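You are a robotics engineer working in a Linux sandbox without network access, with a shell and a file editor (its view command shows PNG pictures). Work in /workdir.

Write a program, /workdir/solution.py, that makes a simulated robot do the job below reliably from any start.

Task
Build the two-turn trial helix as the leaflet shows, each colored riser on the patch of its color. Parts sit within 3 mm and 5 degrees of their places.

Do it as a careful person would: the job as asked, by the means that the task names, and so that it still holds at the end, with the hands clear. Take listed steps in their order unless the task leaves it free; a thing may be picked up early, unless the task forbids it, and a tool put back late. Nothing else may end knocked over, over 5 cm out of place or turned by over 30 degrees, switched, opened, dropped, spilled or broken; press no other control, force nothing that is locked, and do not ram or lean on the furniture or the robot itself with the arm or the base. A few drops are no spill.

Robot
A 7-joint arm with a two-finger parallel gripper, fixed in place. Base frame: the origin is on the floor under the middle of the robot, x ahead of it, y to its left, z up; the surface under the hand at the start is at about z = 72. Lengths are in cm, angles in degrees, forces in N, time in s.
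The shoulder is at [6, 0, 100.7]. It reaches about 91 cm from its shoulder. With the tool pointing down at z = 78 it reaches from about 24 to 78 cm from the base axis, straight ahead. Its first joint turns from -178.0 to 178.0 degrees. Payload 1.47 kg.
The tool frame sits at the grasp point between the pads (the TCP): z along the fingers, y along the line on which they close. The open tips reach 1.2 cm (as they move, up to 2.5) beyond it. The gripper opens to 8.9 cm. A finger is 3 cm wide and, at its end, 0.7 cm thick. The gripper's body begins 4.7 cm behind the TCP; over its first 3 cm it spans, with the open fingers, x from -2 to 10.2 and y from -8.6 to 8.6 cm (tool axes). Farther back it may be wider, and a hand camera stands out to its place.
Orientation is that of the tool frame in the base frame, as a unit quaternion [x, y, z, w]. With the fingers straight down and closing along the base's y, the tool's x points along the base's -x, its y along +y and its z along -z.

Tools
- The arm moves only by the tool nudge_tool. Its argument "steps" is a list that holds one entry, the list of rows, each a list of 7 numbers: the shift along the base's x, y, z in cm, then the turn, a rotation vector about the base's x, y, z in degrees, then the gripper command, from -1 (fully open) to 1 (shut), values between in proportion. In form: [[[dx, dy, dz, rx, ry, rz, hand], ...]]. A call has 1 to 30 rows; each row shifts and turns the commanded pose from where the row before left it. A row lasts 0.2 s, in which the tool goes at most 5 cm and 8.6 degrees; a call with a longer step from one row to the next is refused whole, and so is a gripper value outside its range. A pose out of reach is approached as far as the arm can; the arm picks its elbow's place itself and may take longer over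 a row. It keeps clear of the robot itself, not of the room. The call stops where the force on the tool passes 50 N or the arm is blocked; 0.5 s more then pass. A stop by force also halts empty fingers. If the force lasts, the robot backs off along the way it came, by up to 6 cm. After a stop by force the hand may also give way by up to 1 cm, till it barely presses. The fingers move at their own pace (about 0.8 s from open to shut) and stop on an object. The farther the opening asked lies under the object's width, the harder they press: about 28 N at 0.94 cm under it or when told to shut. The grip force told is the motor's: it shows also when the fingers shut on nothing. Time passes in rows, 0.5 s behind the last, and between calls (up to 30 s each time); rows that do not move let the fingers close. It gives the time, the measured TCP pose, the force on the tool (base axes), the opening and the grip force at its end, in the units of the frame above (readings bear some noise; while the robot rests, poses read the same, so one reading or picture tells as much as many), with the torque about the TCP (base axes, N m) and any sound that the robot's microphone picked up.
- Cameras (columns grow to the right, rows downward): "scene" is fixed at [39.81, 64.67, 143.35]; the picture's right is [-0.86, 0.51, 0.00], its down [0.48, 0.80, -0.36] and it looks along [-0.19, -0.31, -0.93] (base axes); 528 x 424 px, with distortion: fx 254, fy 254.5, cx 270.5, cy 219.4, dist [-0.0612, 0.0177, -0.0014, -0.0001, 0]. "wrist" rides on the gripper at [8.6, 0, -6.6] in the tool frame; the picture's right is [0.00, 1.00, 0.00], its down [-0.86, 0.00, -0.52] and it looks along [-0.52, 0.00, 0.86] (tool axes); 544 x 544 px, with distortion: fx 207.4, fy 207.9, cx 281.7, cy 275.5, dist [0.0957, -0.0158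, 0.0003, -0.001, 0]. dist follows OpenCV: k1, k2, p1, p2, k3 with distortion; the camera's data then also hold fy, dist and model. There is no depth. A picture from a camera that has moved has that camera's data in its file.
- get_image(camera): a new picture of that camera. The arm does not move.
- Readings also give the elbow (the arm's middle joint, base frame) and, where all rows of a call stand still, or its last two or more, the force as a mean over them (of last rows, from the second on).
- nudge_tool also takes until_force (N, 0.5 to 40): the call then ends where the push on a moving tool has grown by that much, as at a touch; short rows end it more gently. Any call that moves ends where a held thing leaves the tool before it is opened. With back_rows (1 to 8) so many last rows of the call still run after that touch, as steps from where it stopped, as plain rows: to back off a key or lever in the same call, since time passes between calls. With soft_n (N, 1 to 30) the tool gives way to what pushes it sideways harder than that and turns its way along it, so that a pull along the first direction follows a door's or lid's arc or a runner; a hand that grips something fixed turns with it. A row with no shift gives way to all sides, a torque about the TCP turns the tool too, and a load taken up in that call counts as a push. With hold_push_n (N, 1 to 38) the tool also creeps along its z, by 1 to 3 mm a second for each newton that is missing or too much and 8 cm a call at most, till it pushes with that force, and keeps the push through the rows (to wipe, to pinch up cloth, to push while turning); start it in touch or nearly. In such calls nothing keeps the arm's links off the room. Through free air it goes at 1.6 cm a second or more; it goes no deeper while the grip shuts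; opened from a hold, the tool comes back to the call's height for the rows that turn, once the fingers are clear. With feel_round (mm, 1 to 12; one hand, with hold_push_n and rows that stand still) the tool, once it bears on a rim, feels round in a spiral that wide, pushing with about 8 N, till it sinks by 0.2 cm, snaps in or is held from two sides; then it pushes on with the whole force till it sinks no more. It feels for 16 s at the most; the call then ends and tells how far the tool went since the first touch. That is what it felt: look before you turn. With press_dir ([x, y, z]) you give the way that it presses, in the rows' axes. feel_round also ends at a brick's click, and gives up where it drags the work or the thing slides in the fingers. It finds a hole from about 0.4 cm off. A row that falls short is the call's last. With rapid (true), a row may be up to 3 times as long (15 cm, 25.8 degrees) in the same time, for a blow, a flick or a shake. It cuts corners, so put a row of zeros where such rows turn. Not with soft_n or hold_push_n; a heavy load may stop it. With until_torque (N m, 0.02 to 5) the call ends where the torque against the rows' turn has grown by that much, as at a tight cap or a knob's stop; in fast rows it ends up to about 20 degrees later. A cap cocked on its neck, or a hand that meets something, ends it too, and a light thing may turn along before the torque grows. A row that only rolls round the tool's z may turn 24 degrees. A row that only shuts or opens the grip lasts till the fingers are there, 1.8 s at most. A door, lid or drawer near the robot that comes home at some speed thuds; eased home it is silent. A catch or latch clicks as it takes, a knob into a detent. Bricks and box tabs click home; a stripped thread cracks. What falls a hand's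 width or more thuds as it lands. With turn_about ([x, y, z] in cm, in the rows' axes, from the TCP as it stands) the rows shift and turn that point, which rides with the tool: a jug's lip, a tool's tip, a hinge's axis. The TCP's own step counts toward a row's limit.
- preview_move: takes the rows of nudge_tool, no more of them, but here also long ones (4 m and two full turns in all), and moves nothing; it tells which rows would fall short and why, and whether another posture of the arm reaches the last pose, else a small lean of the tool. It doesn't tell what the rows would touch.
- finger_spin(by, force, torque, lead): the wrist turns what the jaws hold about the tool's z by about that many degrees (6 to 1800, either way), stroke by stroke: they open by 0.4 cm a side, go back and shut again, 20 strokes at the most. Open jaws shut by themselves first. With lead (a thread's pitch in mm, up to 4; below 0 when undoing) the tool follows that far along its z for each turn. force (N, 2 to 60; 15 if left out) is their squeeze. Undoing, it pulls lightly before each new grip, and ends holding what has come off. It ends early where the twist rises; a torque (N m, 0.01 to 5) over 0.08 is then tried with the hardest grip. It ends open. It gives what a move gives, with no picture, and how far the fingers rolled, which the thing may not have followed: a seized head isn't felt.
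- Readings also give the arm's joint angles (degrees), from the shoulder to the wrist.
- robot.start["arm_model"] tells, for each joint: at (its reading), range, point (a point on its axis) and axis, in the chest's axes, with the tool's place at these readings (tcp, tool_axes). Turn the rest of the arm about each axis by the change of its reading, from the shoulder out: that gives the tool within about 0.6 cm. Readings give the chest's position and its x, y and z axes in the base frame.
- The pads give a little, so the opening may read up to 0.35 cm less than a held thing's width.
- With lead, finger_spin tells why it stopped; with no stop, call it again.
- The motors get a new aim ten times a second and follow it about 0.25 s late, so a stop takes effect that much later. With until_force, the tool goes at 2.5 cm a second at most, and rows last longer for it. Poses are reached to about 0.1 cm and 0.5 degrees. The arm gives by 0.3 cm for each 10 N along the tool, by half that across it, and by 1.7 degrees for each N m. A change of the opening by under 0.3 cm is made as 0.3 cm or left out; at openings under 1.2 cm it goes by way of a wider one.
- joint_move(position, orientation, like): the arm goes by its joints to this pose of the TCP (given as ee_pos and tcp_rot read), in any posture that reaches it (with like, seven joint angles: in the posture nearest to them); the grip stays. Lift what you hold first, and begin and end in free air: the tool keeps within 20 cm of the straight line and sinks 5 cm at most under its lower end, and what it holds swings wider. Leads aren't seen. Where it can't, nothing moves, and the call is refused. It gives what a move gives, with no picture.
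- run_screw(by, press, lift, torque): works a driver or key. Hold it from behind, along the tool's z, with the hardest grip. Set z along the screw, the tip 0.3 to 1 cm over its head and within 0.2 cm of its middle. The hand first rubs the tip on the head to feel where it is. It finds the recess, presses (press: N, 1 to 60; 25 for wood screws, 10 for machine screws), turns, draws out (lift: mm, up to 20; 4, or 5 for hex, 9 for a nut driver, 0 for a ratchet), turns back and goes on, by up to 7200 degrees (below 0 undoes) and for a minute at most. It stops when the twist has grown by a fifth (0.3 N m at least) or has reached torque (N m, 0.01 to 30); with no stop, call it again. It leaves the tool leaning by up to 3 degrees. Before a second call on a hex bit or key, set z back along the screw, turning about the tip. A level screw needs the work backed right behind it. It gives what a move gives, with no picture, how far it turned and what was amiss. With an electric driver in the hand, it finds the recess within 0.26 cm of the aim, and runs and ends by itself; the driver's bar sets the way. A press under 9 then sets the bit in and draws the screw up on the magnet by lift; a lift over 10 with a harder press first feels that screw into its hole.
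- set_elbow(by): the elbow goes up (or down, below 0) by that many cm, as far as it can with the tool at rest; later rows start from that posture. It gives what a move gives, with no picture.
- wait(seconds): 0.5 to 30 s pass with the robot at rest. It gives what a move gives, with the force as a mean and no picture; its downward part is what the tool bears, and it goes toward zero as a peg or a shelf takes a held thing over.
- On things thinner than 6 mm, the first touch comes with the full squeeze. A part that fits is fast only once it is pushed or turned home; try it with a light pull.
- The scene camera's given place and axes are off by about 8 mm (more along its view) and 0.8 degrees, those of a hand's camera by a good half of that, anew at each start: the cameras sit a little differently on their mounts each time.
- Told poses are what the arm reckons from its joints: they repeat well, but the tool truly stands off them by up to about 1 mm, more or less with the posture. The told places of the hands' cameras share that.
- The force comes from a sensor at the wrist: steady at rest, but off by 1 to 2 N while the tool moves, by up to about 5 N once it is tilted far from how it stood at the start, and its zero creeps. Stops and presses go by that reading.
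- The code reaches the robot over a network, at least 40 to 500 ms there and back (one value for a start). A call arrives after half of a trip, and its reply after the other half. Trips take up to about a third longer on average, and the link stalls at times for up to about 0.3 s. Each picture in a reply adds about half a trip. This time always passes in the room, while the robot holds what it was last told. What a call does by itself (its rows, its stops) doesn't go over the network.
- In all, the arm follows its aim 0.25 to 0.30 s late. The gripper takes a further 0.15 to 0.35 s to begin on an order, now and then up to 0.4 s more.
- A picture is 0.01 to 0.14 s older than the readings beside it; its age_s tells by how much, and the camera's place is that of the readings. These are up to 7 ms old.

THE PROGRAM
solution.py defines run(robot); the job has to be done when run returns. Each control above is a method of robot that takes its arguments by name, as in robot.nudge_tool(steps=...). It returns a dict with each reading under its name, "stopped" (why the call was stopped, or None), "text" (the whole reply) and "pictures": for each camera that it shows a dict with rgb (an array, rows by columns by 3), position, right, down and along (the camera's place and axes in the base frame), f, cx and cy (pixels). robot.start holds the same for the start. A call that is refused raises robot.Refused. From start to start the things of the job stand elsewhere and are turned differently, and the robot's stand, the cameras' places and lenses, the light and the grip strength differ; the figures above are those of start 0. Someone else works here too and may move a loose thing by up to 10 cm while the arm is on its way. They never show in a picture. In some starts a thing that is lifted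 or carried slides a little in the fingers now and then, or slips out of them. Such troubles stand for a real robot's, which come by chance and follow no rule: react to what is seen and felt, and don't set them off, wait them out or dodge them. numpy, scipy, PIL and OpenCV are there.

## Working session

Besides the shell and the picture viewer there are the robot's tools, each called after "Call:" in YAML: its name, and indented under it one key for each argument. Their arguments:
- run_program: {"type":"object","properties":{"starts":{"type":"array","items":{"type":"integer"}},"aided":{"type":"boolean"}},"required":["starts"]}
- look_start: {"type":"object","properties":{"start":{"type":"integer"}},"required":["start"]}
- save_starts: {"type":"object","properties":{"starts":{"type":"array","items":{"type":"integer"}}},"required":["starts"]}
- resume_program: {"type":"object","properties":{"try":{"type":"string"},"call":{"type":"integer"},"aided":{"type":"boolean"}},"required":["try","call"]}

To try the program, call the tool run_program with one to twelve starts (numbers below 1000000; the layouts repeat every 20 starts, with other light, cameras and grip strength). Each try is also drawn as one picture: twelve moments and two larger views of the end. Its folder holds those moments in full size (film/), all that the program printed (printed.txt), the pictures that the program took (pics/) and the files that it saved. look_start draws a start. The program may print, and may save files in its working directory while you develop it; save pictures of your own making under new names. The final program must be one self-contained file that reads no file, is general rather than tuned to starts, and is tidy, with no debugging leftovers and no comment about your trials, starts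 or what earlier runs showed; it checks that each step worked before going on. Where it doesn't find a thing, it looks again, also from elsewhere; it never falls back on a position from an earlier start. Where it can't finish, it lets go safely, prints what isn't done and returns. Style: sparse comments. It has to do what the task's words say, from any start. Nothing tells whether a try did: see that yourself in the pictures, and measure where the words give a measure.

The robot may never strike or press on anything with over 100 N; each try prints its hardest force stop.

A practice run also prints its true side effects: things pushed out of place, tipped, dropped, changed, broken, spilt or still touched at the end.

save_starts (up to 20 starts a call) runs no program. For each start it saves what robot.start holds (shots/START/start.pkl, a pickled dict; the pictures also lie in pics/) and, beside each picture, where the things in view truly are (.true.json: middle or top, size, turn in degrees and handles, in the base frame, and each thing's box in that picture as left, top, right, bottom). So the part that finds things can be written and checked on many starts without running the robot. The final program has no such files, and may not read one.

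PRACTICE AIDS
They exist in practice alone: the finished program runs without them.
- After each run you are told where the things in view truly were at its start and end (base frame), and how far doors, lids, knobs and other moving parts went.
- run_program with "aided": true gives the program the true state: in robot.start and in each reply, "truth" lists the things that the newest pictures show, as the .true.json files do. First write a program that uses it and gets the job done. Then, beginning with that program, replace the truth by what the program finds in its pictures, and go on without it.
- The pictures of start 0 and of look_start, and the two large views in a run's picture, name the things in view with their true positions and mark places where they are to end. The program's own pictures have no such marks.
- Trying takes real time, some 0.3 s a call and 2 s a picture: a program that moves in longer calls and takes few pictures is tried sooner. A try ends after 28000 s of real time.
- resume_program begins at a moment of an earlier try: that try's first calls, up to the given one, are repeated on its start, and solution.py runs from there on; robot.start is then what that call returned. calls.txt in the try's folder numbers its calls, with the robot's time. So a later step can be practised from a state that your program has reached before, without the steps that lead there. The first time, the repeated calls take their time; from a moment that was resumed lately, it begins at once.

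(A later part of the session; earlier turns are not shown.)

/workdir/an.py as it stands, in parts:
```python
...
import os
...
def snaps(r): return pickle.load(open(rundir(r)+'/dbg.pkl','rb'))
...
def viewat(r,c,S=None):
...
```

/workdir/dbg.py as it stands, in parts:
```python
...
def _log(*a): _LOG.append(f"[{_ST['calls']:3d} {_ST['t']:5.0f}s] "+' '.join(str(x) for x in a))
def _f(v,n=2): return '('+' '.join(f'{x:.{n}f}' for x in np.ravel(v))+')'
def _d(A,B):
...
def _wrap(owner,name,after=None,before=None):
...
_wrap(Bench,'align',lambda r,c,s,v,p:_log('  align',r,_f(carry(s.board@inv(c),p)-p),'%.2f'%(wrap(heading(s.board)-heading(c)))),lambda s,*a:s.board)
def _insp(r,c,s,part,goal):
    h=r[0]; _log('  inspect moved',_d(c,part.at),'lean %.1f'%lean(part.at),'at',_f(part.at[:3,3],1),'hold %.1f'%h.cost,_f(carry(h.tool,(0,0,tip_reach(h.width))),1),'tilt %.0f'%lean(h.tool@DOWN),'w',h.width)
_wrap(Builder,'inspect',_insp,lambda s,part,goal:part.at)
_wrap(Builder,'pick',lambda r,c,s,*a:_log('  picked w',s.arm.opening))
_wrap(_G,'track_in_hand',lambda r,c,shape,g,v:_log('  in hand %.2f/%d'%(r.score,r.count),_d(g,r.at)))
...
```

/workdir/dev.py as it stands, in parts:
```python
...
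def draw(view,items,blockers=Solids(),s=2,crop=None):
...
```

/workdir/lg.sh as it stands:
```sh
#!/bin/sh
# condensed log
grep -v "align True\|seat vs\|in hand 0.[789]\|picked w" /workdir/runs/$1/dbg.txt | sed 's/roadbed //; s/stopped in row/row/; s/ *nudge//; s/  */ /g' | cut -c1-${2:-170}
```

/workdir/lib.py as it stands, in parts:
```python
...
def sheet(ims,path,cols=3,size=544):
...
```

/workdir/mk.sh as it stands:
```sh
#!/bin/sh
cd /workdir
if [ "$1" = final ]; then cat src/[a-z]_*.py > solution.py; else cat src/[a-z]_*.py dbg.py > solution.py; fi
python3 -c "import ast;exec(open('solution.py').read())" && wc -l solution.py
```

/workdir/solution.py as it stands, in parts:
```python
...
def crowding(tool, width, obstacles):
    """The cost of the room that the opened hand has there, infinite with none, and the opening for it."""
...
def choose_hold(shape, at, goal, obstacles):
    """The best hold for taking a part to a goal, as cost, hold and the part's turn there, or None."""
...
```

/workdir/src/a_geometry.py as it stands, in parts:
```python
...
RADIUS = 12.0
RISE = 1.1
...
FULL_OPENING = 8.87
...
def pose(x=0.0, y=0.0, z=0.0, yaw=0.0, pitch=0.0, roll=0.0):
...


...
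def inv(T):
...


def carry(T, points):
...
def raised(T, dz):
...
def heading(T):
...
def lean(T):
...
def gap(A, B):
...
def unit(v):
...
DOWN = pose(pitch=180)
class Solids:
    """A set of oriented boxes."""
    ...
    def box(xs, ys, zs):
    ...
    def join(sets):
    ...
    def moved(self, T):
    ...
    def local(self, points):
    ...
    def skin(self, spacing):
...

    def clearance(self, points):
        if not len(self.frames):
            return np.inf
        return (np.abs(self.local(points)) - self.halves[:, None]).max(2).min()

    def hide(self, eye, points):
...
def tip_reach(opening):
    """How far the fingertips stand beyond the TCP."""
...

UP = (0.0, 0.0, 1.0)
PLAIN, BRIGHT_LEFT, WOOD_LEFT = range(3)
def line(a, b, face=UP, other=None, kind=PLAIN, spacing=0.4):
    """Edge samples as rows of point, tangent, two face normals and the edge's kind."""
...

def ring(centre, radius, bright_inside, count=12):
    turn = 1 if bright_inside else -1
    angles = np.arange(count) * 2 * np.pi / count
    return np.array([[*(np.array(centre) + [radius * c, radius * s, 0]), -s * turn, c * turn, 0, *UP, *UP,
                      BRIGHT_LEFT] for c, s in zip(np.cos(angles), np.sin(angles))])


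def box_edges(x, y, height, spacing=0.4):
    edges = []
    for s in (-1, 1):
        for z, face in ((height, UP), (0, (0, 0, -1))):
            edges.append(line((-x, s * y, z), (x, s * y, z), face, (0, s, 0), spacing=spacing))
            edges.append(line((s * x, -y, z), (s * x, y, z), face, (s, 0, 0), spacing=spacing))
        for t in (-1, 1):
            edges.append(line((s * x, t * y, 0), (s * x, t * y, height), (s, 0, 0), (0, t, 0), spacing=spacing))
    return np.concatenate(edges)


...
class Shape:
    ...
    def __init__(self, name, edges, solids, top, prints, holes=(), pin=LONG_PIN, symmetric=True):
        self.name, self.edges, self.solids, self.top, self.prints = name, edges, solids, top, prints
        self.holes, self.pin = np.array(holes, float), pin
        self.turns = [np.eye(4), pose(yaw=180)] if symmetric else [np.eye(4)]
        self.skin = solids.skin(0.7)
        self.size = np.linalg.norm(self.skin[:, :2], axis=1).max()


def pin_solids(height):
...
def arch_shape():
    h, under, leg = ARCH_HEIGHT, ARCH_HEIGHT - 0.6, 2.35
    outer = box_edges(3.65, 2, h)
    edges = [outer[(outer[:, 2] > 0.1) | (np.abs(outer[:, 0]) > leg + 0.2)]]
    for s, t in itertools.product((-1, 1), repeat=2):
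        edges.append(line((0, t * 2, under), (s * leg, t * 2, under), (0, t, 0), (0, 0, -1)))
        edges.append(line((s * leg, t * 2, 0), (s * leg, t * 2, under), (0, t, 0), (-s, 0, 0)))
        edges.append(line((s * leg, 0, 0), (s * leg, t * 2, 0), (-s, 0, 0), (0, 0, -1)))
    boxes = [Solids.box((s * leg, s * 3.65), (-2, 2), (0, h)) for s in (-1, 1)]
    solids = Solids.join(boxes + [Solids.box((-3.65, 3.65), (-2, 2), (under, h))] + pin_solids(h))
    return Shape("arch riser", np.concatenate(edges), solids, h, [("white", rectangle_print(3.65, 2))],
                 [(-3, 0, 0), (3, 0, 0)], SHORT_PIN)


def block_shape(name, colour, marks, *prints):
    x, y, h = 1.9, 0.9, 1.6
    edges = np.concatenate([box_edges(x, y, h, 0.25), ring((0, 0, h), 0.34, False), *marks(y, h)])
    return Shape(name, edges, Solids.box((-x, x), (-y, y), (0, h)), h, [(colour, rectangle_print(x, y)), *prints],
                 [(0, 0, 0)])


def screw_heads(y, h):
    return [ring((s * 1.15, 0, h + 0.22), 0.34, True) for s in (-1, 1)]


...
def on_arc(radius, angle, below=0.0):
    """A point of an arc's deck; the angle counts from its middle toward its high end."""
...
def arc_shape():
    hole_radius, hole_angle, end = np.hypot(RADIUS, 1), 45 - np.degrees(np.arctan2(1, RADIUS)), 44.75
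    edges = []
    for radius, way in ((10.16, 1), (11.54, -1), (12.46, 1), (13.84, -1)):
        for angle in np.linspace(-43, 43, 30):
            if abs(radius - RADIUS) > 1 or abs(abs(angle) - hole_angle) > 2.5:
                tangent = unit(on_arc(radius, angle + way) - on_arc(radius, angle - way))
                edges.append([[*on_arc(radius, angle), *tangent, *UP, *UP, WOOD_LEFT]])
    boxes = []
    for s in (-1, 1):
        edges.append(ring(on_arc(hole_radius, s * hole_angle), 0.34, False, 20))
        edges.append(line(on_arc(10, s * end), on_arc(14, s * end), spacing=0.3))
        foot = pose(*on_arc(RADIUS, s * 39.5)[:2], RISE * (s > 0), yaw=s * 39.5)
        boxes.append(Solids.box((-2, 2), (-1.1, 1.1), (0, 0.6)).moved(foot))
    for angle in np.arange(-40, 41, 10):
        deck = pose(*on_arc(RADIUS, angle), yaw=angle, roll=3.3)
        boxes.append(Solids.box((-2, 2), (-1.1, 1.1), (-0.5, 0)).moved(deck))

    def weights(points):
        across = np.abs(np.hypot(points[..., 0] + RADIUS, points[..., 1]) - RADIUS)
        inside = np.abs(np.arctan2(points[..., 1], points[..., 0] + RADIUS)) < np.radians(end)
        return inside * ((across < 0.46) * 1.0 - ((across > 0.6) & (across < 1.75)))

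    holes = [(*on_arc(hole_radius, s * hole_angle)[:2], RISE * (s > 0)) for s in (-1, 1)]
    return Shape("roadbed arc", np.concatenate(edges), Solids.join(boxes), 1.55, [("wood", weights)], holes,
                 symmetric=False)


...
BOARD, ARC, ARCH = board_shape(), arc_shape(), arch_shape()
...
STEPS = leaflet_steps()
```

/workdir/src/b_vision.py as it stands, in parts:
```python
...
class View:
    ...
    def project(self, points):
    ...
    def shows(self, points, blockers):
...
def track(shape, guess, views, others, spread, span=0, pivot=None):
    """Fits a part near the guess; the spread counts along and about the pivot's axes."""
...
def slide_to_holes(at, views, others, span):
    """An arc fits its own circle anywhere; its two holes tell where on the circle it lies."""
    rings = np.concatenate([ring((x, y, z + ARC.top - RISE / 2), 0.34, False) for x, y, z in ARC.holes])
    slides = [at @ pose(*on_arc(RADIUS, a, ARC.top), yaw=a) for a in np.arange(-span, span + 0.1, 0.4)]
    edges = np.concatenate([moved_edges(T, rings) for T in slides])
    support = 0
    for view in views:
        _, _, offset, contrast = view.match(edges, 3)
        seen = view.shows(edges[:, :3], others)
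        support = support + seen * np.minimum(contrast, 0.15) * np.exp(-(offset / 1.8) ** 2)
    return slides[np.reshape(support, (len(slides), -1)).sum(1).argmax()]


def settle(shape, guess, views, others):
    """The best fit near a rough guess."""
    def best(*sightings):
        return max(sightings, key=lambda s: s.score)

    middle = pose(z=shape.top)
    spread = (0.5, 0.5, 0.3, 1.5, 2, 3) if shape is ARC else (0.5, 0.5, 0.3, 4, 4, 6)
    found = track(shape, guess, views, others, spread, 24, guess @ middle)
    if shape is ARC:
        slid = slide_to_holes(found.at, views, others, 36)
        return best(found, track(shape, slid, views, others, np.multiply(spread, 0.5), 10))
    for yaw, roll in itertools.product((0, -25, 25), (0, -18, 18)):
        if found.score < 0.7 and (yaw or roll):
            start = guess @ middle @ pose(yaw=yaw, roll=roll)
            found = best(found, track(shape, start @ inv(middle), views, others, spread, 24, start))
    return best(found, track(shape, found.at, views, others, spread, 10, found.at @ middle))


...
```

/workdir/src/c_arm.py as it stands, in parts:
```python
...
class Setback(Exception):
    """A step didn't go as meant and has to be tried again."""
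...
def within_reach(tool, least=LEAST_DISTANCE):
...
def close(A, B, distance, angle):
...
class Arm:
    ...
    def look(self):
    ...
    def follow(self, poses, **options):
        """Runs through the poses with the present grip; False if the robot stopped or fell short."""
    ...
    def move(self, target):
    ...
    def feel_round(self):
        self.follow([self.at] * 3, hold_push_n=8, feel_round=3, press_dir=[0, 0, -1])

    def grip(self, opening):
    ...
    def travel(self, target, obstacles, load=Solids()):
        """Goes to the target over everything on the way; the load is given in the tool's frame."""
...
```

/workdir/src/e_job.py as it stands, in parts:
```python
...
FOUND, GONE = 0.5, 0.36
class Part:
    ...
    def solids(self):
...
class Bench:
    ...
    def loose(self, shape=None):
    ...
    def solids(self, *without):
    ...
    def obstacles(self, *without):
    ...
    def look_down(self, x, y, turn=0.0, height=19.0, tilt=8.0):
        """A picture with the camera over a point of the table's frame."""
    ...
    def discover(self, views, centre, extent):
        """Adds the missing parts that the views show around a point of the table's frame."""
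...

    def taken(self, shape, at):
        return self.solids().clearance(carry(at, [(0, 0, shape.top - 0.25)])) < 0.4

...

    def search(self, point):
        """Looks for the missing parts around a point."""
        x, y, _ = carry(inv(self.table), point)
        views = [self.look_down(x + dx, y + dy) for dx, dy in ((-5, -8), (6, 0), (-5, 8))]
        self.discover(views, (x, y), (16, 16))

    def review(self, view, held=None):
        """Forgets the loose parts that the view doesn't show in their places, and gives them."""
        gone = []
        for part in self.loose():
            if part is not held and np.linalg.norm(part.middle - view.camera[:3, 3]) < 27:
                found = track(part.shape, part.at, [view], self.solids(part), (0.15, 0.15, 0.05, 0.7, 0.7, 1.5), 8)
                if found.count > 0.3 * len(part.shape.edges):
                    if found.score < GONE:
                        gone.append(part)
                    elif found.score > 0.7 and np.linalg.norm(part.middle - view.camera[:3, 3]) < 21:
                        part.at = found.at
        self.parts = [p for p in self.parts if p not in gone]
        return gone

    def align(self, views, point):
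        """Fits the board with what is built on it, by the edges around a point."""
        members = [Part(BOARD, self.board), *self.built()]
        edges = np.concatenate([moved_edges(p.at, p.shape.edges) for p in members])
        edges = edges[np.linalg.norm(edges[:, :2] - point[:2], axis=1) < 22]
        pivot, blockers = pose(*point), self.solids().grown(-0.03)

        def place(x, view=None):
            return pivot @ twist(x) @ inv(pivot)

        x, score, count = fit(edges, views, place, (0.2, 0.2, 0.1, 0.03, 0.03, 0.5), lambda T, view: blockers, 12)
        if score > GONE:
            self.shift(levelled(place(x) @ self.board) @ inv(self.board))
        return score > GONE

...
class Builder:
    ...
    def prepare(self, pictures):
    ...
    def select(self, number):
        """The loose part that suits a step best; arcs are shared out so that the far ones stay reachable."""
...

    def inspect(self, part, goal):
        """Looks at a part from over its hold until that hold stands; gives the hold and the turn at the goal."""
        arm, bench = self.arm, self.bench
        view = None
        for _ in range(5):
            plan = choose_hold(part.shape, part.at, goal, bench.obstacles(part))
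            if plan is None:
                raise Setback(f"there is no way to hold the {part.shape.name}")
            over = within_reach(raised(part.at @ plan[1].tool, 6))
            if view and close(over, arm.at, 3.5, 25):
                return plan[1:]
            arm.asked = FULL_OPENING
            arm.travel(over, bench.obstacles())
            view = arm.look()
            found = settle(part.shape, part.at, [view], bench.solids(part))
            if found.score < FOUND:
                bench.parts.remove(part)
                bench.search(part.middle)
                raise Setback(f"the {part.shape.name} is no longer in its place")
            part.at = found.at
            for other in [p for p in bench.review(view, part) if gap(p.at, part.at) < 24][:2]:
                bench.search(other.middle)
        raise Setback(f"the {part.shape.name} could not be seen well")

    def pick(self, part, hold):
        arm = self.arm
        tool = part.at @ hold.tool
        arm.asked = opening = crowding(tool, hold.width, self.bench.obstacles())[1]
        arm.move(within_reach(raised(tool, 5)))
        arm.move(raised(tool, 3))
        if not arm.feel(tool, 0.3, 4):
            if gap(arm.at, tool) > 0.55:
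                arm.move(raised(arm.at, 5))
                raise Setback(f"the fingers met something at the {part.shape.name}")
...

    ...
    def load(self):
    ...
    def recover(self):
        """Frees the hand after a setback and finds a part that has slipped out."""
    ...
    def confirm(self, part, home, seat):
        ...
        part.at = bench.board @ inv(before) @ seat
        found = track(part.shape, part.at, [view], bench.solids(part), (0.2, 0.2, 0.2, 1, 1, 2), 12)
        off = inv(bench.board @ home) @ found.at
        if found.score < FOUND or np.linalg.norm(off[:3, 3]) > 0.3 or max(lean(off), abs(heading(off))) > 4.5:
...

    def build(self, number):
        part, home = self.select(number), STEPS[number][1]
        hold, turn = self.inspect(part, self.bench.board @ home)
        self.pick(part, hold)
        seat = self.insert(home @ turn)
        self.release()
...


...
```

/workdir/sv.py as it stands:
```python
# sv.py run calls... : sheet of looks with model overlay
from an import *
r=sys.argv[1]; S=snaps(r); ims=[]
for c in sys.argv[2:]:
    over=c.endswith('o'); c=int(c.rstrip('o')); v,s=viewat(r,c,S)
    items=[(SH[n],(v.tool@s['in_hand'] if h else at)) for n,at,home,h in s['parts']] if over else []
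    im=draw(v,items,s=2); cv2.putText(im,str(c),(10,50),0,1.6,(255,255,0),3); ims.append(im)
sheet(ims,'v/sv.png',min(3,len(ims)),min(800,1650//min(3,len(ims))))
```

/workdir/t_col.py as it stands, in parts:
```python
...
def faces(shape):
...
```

```bash
cd /workdir && python3 - <<'E'
p='src/a_geometry.py'; s=open(p).read()
s=s.replace('''    def clearance(self, points):
        if not len(self.frames):
            return np.inf
        return (np.abs(self.local(points)) - self.halves[:, None]).max(2).min()
''','''    def faces(self, spacing):
        """Points on the outer faces, and their normals."""
        points, normals = [], []
        for T, half, axis, side in ((T, half, axis, side) for T, half in zip(self.frames, self.halves)
                                    for axis in range(3) for side in (-1, 1)):
            counts = np.round(2 * half / spacing).astype(int)
            axes = [(2 * np.arange(n) + 1 - n) * h / max(n, 1) for h, n in zip(half, counts)]
            axes[axis] = [side * (half[axis] + 0.05)]
            points.append(carry(T, np.stack(np.meshgrid(*axes), -1).reshape(-1, 3)))
            normals.append(np.tile(side * T[:3, axis], (len(points[-1]), 1)))
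        points, normals = np.concatenate(points), np.concatenate(normals)
        outer = self.distances(points) > 0.02
        return points[outer], normals[outer]

    def distances(self, points):
        return (np.abs(self.local(points)) - self.halves[:, None]).max(2).min(0, initial=np.inf)

    def clearance(self, points):
        return self.distances(points).min()
''')
s=s.replace('''        self.skin = solids.skin(0.7)
''','''        self.skin, self.faces = solids.skin(0.7), solids.faces(0.7)
''')
open(p,'w').write(s)

p='src/b_vision.py'; s=open(p).read()
a=s.index('def settle')
s=s[:a]+'''def tint(shape, at, views, others):
    """How well the faces that the light falls on show the part's colour, from 0 to 1."""
    points, normals = carry(at, shape.faces[0]), shape.faces[1] @ at[:3, :3].T
    points, colour, likes = points[normals[:, 2] > 0.55], shape.prints[0][0], []
    for view in views:
        shown = view.shows(points, Solids.join([others, shape.solids.moved(at)]))
        columns, rows = view.project(points[shown]).round().astype(int).T
        likes.extend(view.colour(colour)[rows, columns])
    likes = np.array(likes)[np.isfinite(likes)]
    return min(1.0, likes.mean() / {"white": 0.6, "wood": 0.15}.get(colour, 0.25)) if len(likes) > 3 else 1.0


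def best(*sightings):
    return max(sightings, key=lambda s: s.score)


def settle(shape, guess, views, others):
    """The best fit near a rough guess."""
    def attempt(start, spread, span):
        found = track(shape, start, views, others, spread, span, start @ middle)
        found.score *= tint(shape, found.at, views, others)
        return found

    middle = pose(z=shape.top)
    wide = (0.5, 0.5, 0.3, 1.5, 2, 3) if shape is ARC else (0.5, 0.5, 0.3, 4, 4, 6)
    near = attempt(guess, np.multiply(wide, 0.2), 6)
    if near.score > 0.8:
        return near
    found = best(near, attempt(guess, wide, 24))
    if shape is ARC:
        return best(found, attempt(slide_to_holes(found.at, views, others, 36), np.multiply(wide, 0.5), 10))
    for yaw, roll in itertools.product((0, -25, 25), (0, -18, 18)):
        if found.score < 0.7 and (yaw or roll):
            found = best(found, attempt(guess @ middle @ pose(yaw=yaw, roll=roll) @ inv(middle), wide, 24))
    return best(found, attempt(found.at, wide, 10))


def track_in_hand(shape, guess, view):
    """Fits a held part, which can slide between the pads and turn about their common axis."""
    def attempt(start):
        return track(shape, start, [view], Solids(), (0.4, 0.1, 0.3, 1.0, 4, 2 if shape is ARC else 1.0), 30, view.tool)

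    steady = track(shape, guess, [view], Solids(), (0.025, 0.1, 0.025, 1.0, 0.5, 1.0), 0, view.tool)
    found = attempt(guess)
    if shape is ARC:
        found = best(found, attempt(slide_to_holes(found.at, [view], Solids(), 12)))
    for x, z, pitch in itertools.product((0, -0.9, 0.9), (0, 0.6), (0, -12, 12)):
        if max(found.score, steady.score) < 0.7:
            found = best(found, attempt(view.tool @ pose(x, 0, z, pitch=pitch) @ inv(view.tool) @ guess))
    return steady if steady.score > found.score - (0.08 if shape.size < 3 else 0.0) else found
'''
open(p,'w').write(s)

p='src/e_job.py'; s=open(p).read()
a=s.index('    def inspect'); b=s.index('    def pick')
s=s[:a]+'''    def plan(self, part, goal):
        plan = choose_hold(part.shape, part.at, goal, self.bench.obstacles(part))
        if plan is None:
            raise Setback(f"there is no way to hold the {part.shape.name}")
        return plan[1:]

    def inspect(self, part, tool):
        """Measures a part from two places over a pose of the tool, and checks what lies around it."""
        arm, bench, views = self.arm, self.bench, []
        arm.asked = FULL_OPENING
        for over in (raised(tool @ pose(x=-5), 7), raised(tool, 6)):
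            arm.travel(within_reach(over), bench.obstacles())
            views.append(arm.look())
        found = settle(part.shape, part.at, views, bench.solids(part))
        if found.score < FOUND or bench.taken(part.shape, found.at, part):
            bench.parts.remove(part)
            bench.search(part.middle)
            raise Setback(f"the {part.shape.name} is no longer in its place")
        part.at = found.at
        gone = [p for p in bench.review(views, part) if gap(p.at, part.at) < 24]
        if gone:
            bench.search(gone[0].middle)
            raise Setback(f"the {gone[0].shape.name} is no longer in its place")

'''+s[b:]
s=s.replace('''        hold, turn = self.inspect(part, self.bench.board @ home)
        self.pick(part, hold)
''','''        self.inspect(part, part.at @ self.plan(part, self.bench.board @ home)[0].tool)
        hold, turn = self.plan(part, self.bench.board @ home)
        self.pick(part, hold)
''')
s=s.replace('''        arm.asked = opening = crowding(tool, hold.width, self.bench.obstacles())[1]
        arm.move(within_reach(raised(tool, 5)))
''','''        if not close(arm.at, raised(tool, 6), 3.5, 25):
            self.inspect(part, tool)
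            tool = part.at @ hold.tool
        arm.asked = opening = crowding(tool, hold.width, self.bench.obstacles())[1]
        arm.move(within_reach(raised(tool, 5)))
''')
s=s.replace('''    def taken(self, shape, at):
        return self.solids().clearance(''','''    def taken(self, shape, at, *without):
        return self.solids(*without).clearance(''')
a=s.index('    def search'); b=s.index('    def align')
s=s[:a]+'''    def search(self, point):
        """Looks for the missing parts around a point."""
        x, y, _ = carry(inv(self.table), point)
        views = [self.look_down(x + dx, y + dy, tilt=np.clip(16 - 2 * dx, 0, 32))
                 for dx, dy in ((0, 0), (-8, -6), (2, -10), (10, 0), (2, 10), (-8, 6))]
        self.discover(views, (x, y), (16, 16))

    def review(self, views, held=None):
        """Forgets the loose parts that the views don't show in their places, and gives them."""
        gone = []
        for part in self.loose():
            distance, others = np.linalg.norm(part.middle - views[-1].camera[:3, 3]), self.solids(part)
            if part is not held and distance < 27:
                found = track(part.shape, part.at, views, others, (0.15, 0.15, 0.05, 0.7, 0.7, 1.5), 8)
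                score = found.score * tint(part.shape, found.at, views, others)
                if found.count > 0.6 * len(part.shape.edges):
                    if score < GONE:
                        gone.append(part)
                    elif score > 0.7 and distance < 21:
                        part.at = found.at
        self.parts = [p for p in self.parts if p not in gone]
        return gone

'''+s[b:]
s=s.replace('''        found = track(part.shape, part.at, [view], bench.solids(part), (0.2, 0.2, 0.2, 1, 1, 2), 12)
''','''        found = track(part.shape, part.at, [view], bench.solids(part), (0.05, 0.05, 0.05, 0.5, 0.5, 1))
        if found.score < 0.75:
            found = best(found, track(part.shape, part.at, [view], bench.solids(part), (0.2, 0.2, 0.2, 1, 1, 2), 12))
''')
open(p,'w').write(s)
p='src/c_arm.py'; s=open(p).read()
s=s.replace("feel_round=3,","feel_round=4,")
open(p,'w').write(s)
p='dbg.py'; s=open(p).read()
a=s.index('def _insp'); b=s.index("_wrap(Builder,'pick'")
s=s[:a]+'''_wrap(_G,'settle',lambda r,c,*a,**k:_ST.update(settle=r))
_wrap(Builder,'inspect',lambda r,c,s,part,t:_log('  inspect %.2f'%_ST['settle'].score,_d(c,part.at),'lean %.1f'%lean(part.at),'at',_f(part.at[:3,3],1)),lambda s,part,t:part.at)
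_wrap(Builder,'pick',None,lambda s,part,h:_log('  hold %.1f'%h.cost,_f(carry(h.tool,(0,0,tip_reach(h.width))),1),'tilt %.0f'%lean(h.tool@DOWN),'w',h.width))
'''+s[b:]
open(p,'w').write(s)
E
./mk.sh; cat > exp_drop.py <<'E'

def _drops(robot):
    builder=Builder(robot); arm,bench=builder.arm,builder.bench
    builder.prepare(robot.start["pictures"])
    rng=np.random.default_rng(int(abs(bench.board[0,3])*1000)); first=int(rng.choice([0,4,8,13]))
    first={0:0,1:8,2:13,3:0}[int(np.argmin([abs(bench.board[0,3]-x) for x in (42.8,38.6,43.9,0)]))]
    _log('first',first)
    for n in range(len(STEPS)):
        try:
            builder.recover()
            if n<first: builder.build(n); continue
            part,home=builder.select(n),STEPS[n][1]
            builder.inspect(part,part.at@builder.plan(part,bench.board@home)[0].tool)
            hold,turn=builder.plan(part,bench.board@home); builder.pick(part,hold)
            goal=raised(bench.board@home@turn,part.shape.pin+2.5)@inv(builder.in_hand)
            g0=arm.glide; way=[]
            at0=arm.at
            def fake(p): way.extend(p); arm.at=p[-1]
            arm.glide=fake; s0=arm.straighten; arm.straighten=lambda:None
            arm.travel(goal,bench.obstacles(part),builder.load); arm.glide=g0; arm.straighten=s0; arm.at=at0
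            d=np.cumsum([gap(a,b) for a,b in zip([at0]+way,way)]); k=max(3,int(np.searchsorted(d,d[-1]*rng.uniform(.15,.95))))
            arm.follow(way[:k-2]); arm.gripped=None; arm.asked=hold.width+1.5; arm.follow(way[k-2:k+1]); arm.grip(FULL_OPENING)
            part.at=arm.at@builder.in_hand; builder.held=None; point=part.at[:3,3]
            _log('DROP',n,part.shape.name,_f(point,1))
            _SN.append(('drop',_ST['calls'],part.shape.name,part.at))
            bench.parts.remove(part); arm.move(within_reach(raised(arm.at,3)))
            n0=len(bench.parts); bench.search(point)
            for p in bench.parts[n0:]: p.home=np.eye(4); _log('  found',p.shape.name,_f(p.at[:3,3],1),'lean %.0f'%lean(p.at))
            if len(bench.parts)==n0:
                part.at=pose(*point[:2],73.5,heading(part.at)); part.home=np.eye(4); bench.parts.append(part)
        except Setback as e: _log('setback',e)
_run=_drops
E
cat src/[a-z]_*.py dbg.py exp_drop.py > solution.py
```

```text
1386 solution.py
```

Call:
run_program:
  starts: [0,1,2]
  aided: true

```text
start 0: the program ran to its end; ended at 1244 s after 752 calls; force stops 0; side effects: none; picture: runs/013_start0/film.png
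truly, at the start (base frame, cm): helix baseboard middle [42.8, 31.0, 72.8], turned -45.0 degrees; red riser middle [34.7, 39.1, 74.3], turned 45.0 degrees; yellow riser middle [34.7, 22.9, 74.8], turned -45.0 degrees; green riser middle [51.4, 39.4, 75.4], turned -45.0 degrees; blue riser middle [50.9, 22.8, 75.9], turned 45.0 degrees; arch riser middle [6.0, 48.1, 75.5], turned 50.0 degrees; arch riser middle [12.5, 42.6, 75.5], turned 50.0 degrees; arch riser middle [48.7, 5.0, 75.5], turned 39.0 degrees; arch riser middle [55.9, 0.7, 75.5], turned 45.0 degrees; arch riser middle [60.8, -9.6, 75.2], turned -166.0 degrees; roadbed arc middle [17.9, 48.9, 74.2], turned -40.0 degrees; roadbed arc middle [61.7, 6.6, 74.2], turned -45.0 degrees; roadbed arc middle [21.8, 53.5, 74.2], turned -40.0 degrees; roadbed arc middle [66.0, 10.9, 74.2], turned -45.0 degrees; roadbed arc middle [25.8, 58.2, 74.2], turned -40.0 degrees; roadbed arc middle [70.3, 15.2, 74.2], turned -45.0 degrees
truly, at the end (base frame, cm): helix baseboard middle [42.8, 31.0, 72.8], turned -45.0 degrees; red riser middle [34.7, 39.2, 74.3], turned 43.0 degrees; yellow riser middle [35.5, 23.8, 74.8], turned -42.0 degrees; green riser middle [54.8, 30.9, 75.4], turned 0.0 degrees; blue riser middle [44.9, 30.8, 74.9], turned 57.0 degrees; arch riser middle [22.3, 45.6, 75.7], turned 123.0 degrees; arch riser middle [35.4, 25.7, 77.1], turned 53.0 degrees; arch riser middle [49.3, 5.8, 75.5], turned 30.0 degrees; arch riser middle [41.2, 20.6, 75.8], turned 48.0 degrees; arch riser middle [43.7, 13.8, 75.8], turned -174.0 degrees; roadbed arc middle [31.2, 45.2, 75.3], turned -47.0 degrees; roadbed arc middle [59.3, 9.3, 74.5], turned -61.0 degrees; roadbed arc middle [20.8, 54.2, 74.3], turned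 -37.0 degrees; roadbed arc middle [48.6, 18.4, 76.6], turned 72.0 degrees; roadbed arc middle [31.8, 47.9, 75.9], turned 11.0 degrees; roadbed arc middle [67.1, 12.3, 74.3], turned -49.0 degrees

start 1: the program ran to its end; ended at 1072 s after 674 calls; force stops 0; side effects: none; picture: runs/013_start1/film.png
truly, at the start (base frame, cm): helix baseboard middle [38.6, 33.8, 72.8], turned -42.0 degrees; red riser middle [30.0, 41.5, 74.3], turned 48.0 degrees; yellow riser middle [30.9, 25.2, 74.8], turned -42.0 degrees; green riser middle [46.6, 42.7, 75.4], turned -42.0 degrees; blue riser middle [47.2, 26.1, 75.9], turned 48.0 degrees; arch riser middle [3.7, 48.7, 75.2], turned -133.0 degrees; arch riser middle [9.9, 46.7, 75.5], turned 45.0 degrees; arch riser middle [45.5, 10.4, 75.5], turned 42.0 degrees; arch riser middle [51.2, 4.1, 75.5], turned 42.0 degrees; arch riser middle [56.9, -2.2, 75.5], turned 42.0 degrees; roadbed arc middle [15.7, 52.5, 74.2], turned -45.0 degrees; roadbed arc middle [57.3, 9.6, 74.2], turned -48.0 degrees; roadbed arc middle [20.1, 56.9, 74.2], turned -45.0 degrees; roadbed arc middle [61.9, 13.7, 74.2], turned -48.0 degrees; roadbed arc middle [24.4, 61.2, 74.2], turned -45.0 degrees; roadbed arc middle [66.4, 17.8, 74.2], turned -48.0 degrees
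truly, at the end (base frame, cm): helix baseboard middle [38.5, 33.8, 72.8], turned -42.0 degrees; red riser middle [26.5, 33.1, 74.3], turned 3.0 degrees; yellow riser middle [39.2, 21.9, 74.8], turned 93.0 degrees; green riser middle [50.5, 34.5, 75.4], turned 3.0 degrees; blue riser middle [37.9, 45.7, 75.9], turned 93.0 degrees; arch riser middle [26.3, 40.3, 74.9], turned -102.0 degrees; arch riser middle [12.3, 44.9, 74.6], turned 47.0 degrees; arch riser middle [42.9, 13.8, 75.7], turned 40.0 degrees; arch riser middle [49.4, 19.7, 75.3], turned 138.0 degrees; arch riser middle [58.5, 30.5, 74.4], turned -131.0 degrees; roadbed arc middle [15.8, 53.1, 74.3], turned -49.0 degrees; roadbed arc middle [45.6, 41.6, 77.5], turned -42.0 degrees; roadbed arc middle [20.0, 57.2, 74.3], turned -43.0 degrees; roadbed arc middle [61.3, 15.6, 74.3], turned -40.0 degrees; roadbed arc middle [34.8, 41.2, 77.3], turned -109.0 degrees; roadbed arc middle [39.4, 34.4, 75.9], turned 24.0 degrees

start 2: the program ran to its end; ended at 941 s after 616 calls; force stops 0; side effects: none; picture: runs/013_start2/film.png
truly, at the start (base frame, cm): helix baseboard middle [43.9, 30.3, 72.8], turned -44.0 degrees; red riser middle [35.6, 38.3, 74.3], turned 46.0 degrees; yellow riser middle [36.0, 22.0, 74.8], turned -44.0 degrees; green riser middle [52.2, 39.0, 75.4], turned -44.0 degrees; blue riser middle [52.2, 22.4, 75.9], turned 46.0 degrees; arch riser middle [2.9, 55.0, 75.2], turned 22.0 degrees; arch riser middle [9.7, 42.5, 75.2], turned -121.0 degrees; arch riser middle [49.8, 6.7, 75.5], turned 45.0 degrees; arch riser middle [57.9, -2.2, 75.5], turned -148.0 degrees; arch riser middle [63.9, -8.5, 75.2], turned -8.0 degrees; roadbed arc middle [19.3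, 49.0, 74.2], turned -45.0 degrees; roadbed arc middle [61.7, 6.6, 74.2], turned -45.0 degrees; roadbed arc middle [23.6, 53.3, 74.2], turned -45.0 degrees; roadbed arc middle [66.0, 10.9, 74.2], turned -45.0 degrees; roadbed arc middle [27.9, 57.6, 74.2], turned -45.0 degrees; roadbed arc middle [70.3, 15.2, 74.2], turned -45.0 degrees
truly, at the end (base frame, cm): helix baseboard middle [43.9, 30.3, 72.8], turned -44.0 degrees; red riser middle [31.9, 30.0, 74.3], turned 1.0 degrees; yellow riser middle [44.1, 18.3, 74.8], turned 91.0 degrees; green riser middle [55.9, 30.6, 75.4], turned 1.0 degrees; blue riser middle [43.7, 42.4, 75.9], turned 91.0 degrees; arch riser middle [15.6, 40.6, 74.6], turned 14.0 degrees; arch riser middle [44.1, 18.3, 78.3], turned -89.0 degrees; arch riser middle [43.7, 42.4, 80.5], turned 91.0 degrees; arch riser middle [55.9, 30.6, 79.4], turned -180.0 degrees; arch riser middle [31.9, 30.1, 77.2], turned 1.0 degrees; roadbed arc middle [51.4, 23.1, 76.5], turned -133.0 degrees; roadbed arc middle [36.3, 37.6, 78.6], turned 46.0 degrees; roadbed arc middle [23.6, 53.3, 74.2], turned -45.0 degrees; roadbed arc middle [66.9, 11.6, 74.2], turned -44.0 degrees; roadbed arc middle [35.3, 53.8, 74.2], turned -63.0 degrees; roadbed arc middle [49.7, 19.1, 76.7], turned 101.0 degrees
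```

```bash
cd /workdir && cat > mkdrops.py <<'E'
from an import *
D=[]
for r in sys.argv[1:]:
    S=snaps(r)
    for i,x in enumerate(S):
        if x[0]=='drop':
            L=[y for y in S[i:] if y[0]=='look'][:6]
            if len(L)==6: D.append(dict(run=r,name=x[2],at=x[3],calls=[y[1] for y in L]))
pickle.dump(D,open('drops.pkl','wb')); print(len(D))
ims=[]
for k,d in enumerate(D):
    v,s=viewat(d['run'],d['calls'][0]); p=d['at'][:3,3].copy(); p[2]=74.5
    im=draw(v,[],s=1,crop=(p,120)); cv2.putText(im,f"{k} {d['name'][:6]} {d['at'][2,3]-73:.0f}",(3,18),0,.6,(0,255,255),2); ims.append(im)
sheet(ims,'v/drops.png',7,240)
E
python3 mkdrops.py 013_start0 013_start1 013_start2; grep -h "setback\|Traceback\|Error" runs/013*/dbg.txt; ./lg.sh 013_start1 | sed -n '/step 7/,/DROP/p'
```

```text
35
[576   888s] setback the track bumper is no longer in its place
[230 393s] === step 7 feeder terminal
[237 404s] inspect 0.85 (0.01 0.03 -0.01)(0.0 -0.1 0.3) lean 1.4 at (14.1 38.8 72.6)
[237 404s] hold 1.2 (0.0 -1.2 0.5) tilt 0 w 3.8
[250 425s] 20 F (0.5 -0.3 0.1) w 3.81 z 78.72 row 10: touch 
[251 431s] 3 F (0.0 0.4 0.9) w 3.81 z 77.34 row 3: it sank and bears again, or is held from two sides 
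[252 431s] inserted (0.09 0.04 -0.04)(-1.4 -0.1 0.3)
[256 436s] confirm (0.02 0.09 -0.10)(-0.3 0.1 -0.1) 0.79/92
[265 449s] inspect 0.90 (0.01 0.01 0.03)(-0.2 0.0 0.5) lean 0.1 at (45.5 10.3 72.7)
[265 449s] hold 0.0 (0.0 0.0 2.6) tilt 0 w 4.0
[273 462s] DROP 8 arch riser (38.5 18.7 79.1)
```

View /workdir/v/drops.png

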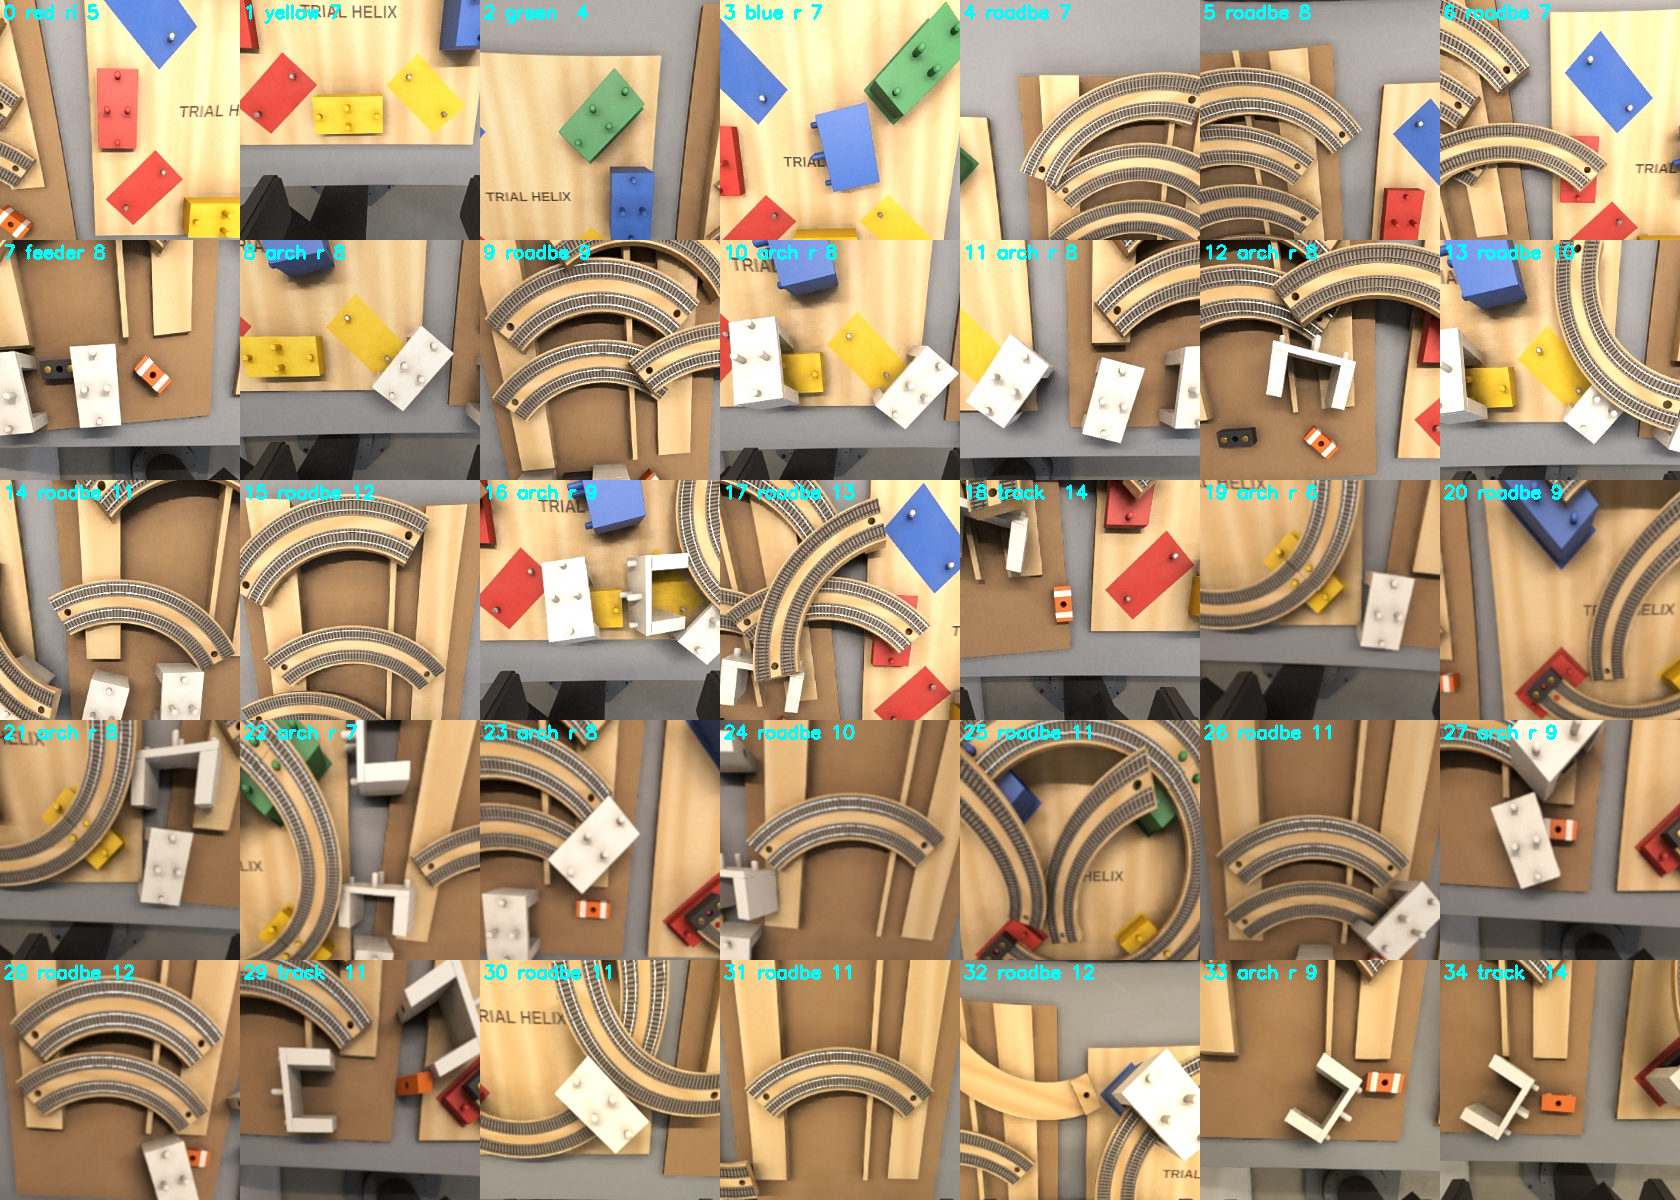

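```bash
cd /workdir && python3 sv.py 013_start2 $(python3 -c "
import pickle; D=pickle.load(open('drops.pkl','rb')); print(*D[32]['calls'][:3])") && python3 - <<'E'
p='/workdir/src/a_geometry.py'; s=open(p).read()
s=s.replace('''def ring(centre, radius, bright_inside, count=12):
    turn = 1 if bright_inside else -1
    angles = np.arange(count) * 2 * np.pi / count
    return np.array([[*(np.array(centre) + [radius * c, radius * s, 0]), -s * turn, c * turn, 0, *UP, *UP,
                      BRIGHT_LEFT] for c, s in zip(np.cos(angles), np.sin(angles))])
''','''def ring(centre, bright_inside=False, count=12, face=UP):
    """The rim of a hole or a screw head."""
    turn = face[2] if bright_inside else -face[2]
    angles = np.arange(count) * 2 * np.pi / count
    return np.array([[*(np.array(centre) + [0.34 * c, 0.34 * s, 0]), -s * turn, c * turn, 0, *face, *face,
                      BRIGHT_LEFT] for c, s in zip(np.cos(angles), np.sin(angles))])
''')
s=s.replace("UP = (0.0, 0.0, 1.0)","UP, UNDER = (0, 0, 1), (0, 0, -1)")
s=s.replace("ring((0, 0, h), 0.34, False)","ring((0, 0, h))").replace("h + 0.22), 0.34, True)","h + 0.22), True)").replace("ring(on_arc(hole_radius, s * hole_angle), 0.34, False, 20)","ring(on_arc(hole_radius, s * hole_angle), count=20)")
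s=s.replace("(0, (0, 0, -1))","(0, UNDER)").replace("(0, t, 0), (0, 0, -1))","(0, t, 0), UNDER)").replace("(-s, 0, 0), (0, 0, -1))","(-s, 0, 0), UNDER)")
s=s.replace('''        self.name, self.edges, self.solids, self.top, self.prints = name, edges, solids, top, prints
''','''        self.name, self.solids, self.top, self.prints = name, solids, top, prints
        self.edges = np.concatenate([edges, *[ring(hole, face=UNDER) for hole in holes]])
''')
s=s.replace('''        foot = pose(*on_arc(RADIUS, s * 39.5)[:2], RISE * (s > 0), yaw=s * 39.5)
        boxes.append(Solids.box((-2, 2), (-1.1, 1.1), (0, 0.6)).moved(foot))
''','''        foot = pose(*on_arc(RADIUS, s * 39.5)[:2], RISE * (s > 0), yaw=s * 39.5)
        boxes.append(Solids.box((-2, 2), (-1.1, 1.1), (0, 0.6)).moved(foot))
        sole = [(*on_arc(r, s * a)[:2], foot[2, 3]) for r, a in ((10, 34), (14, 34), (14, end), (10, end), (10, 34))]
        edges += [line(a, b, UNDER) for a, b in itertools.pairwise(sole)]
    for radius, angle in itertools.product((10, 14), np.linspace(-32, 32, 24)):
        tangent = unit(on_arc(radius, angle + 1) - on_arc(radius, angle - 1))
        edges.append([[*on_arc(radius, angle, 0.5), *tangent, *UNDER, *UNDER, PLAIN]])
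''')
s=s.replace('''        self.size = np.linalg.norm(self.skin[:, :2], axis=1).max()
''','''        self.size = np.linalg.norm(self.skin[:, :2], axis=1).max()
        self.centre = pose(*(edges[:, :3].min(0) + edges[:, :3].max(0)) / 2)
''')
open(p,'w').write(s)
p='/workdir/src/b_vision.py'; s=open(p).read()
s=s.replace("ring((x, y, z + ARC.top - RISE / 2), 0.34, False)","ring((x, y, z + ARC.top - RISE / 2))")
open(p,'w').write(s)
E
```

```text
(no output)
```

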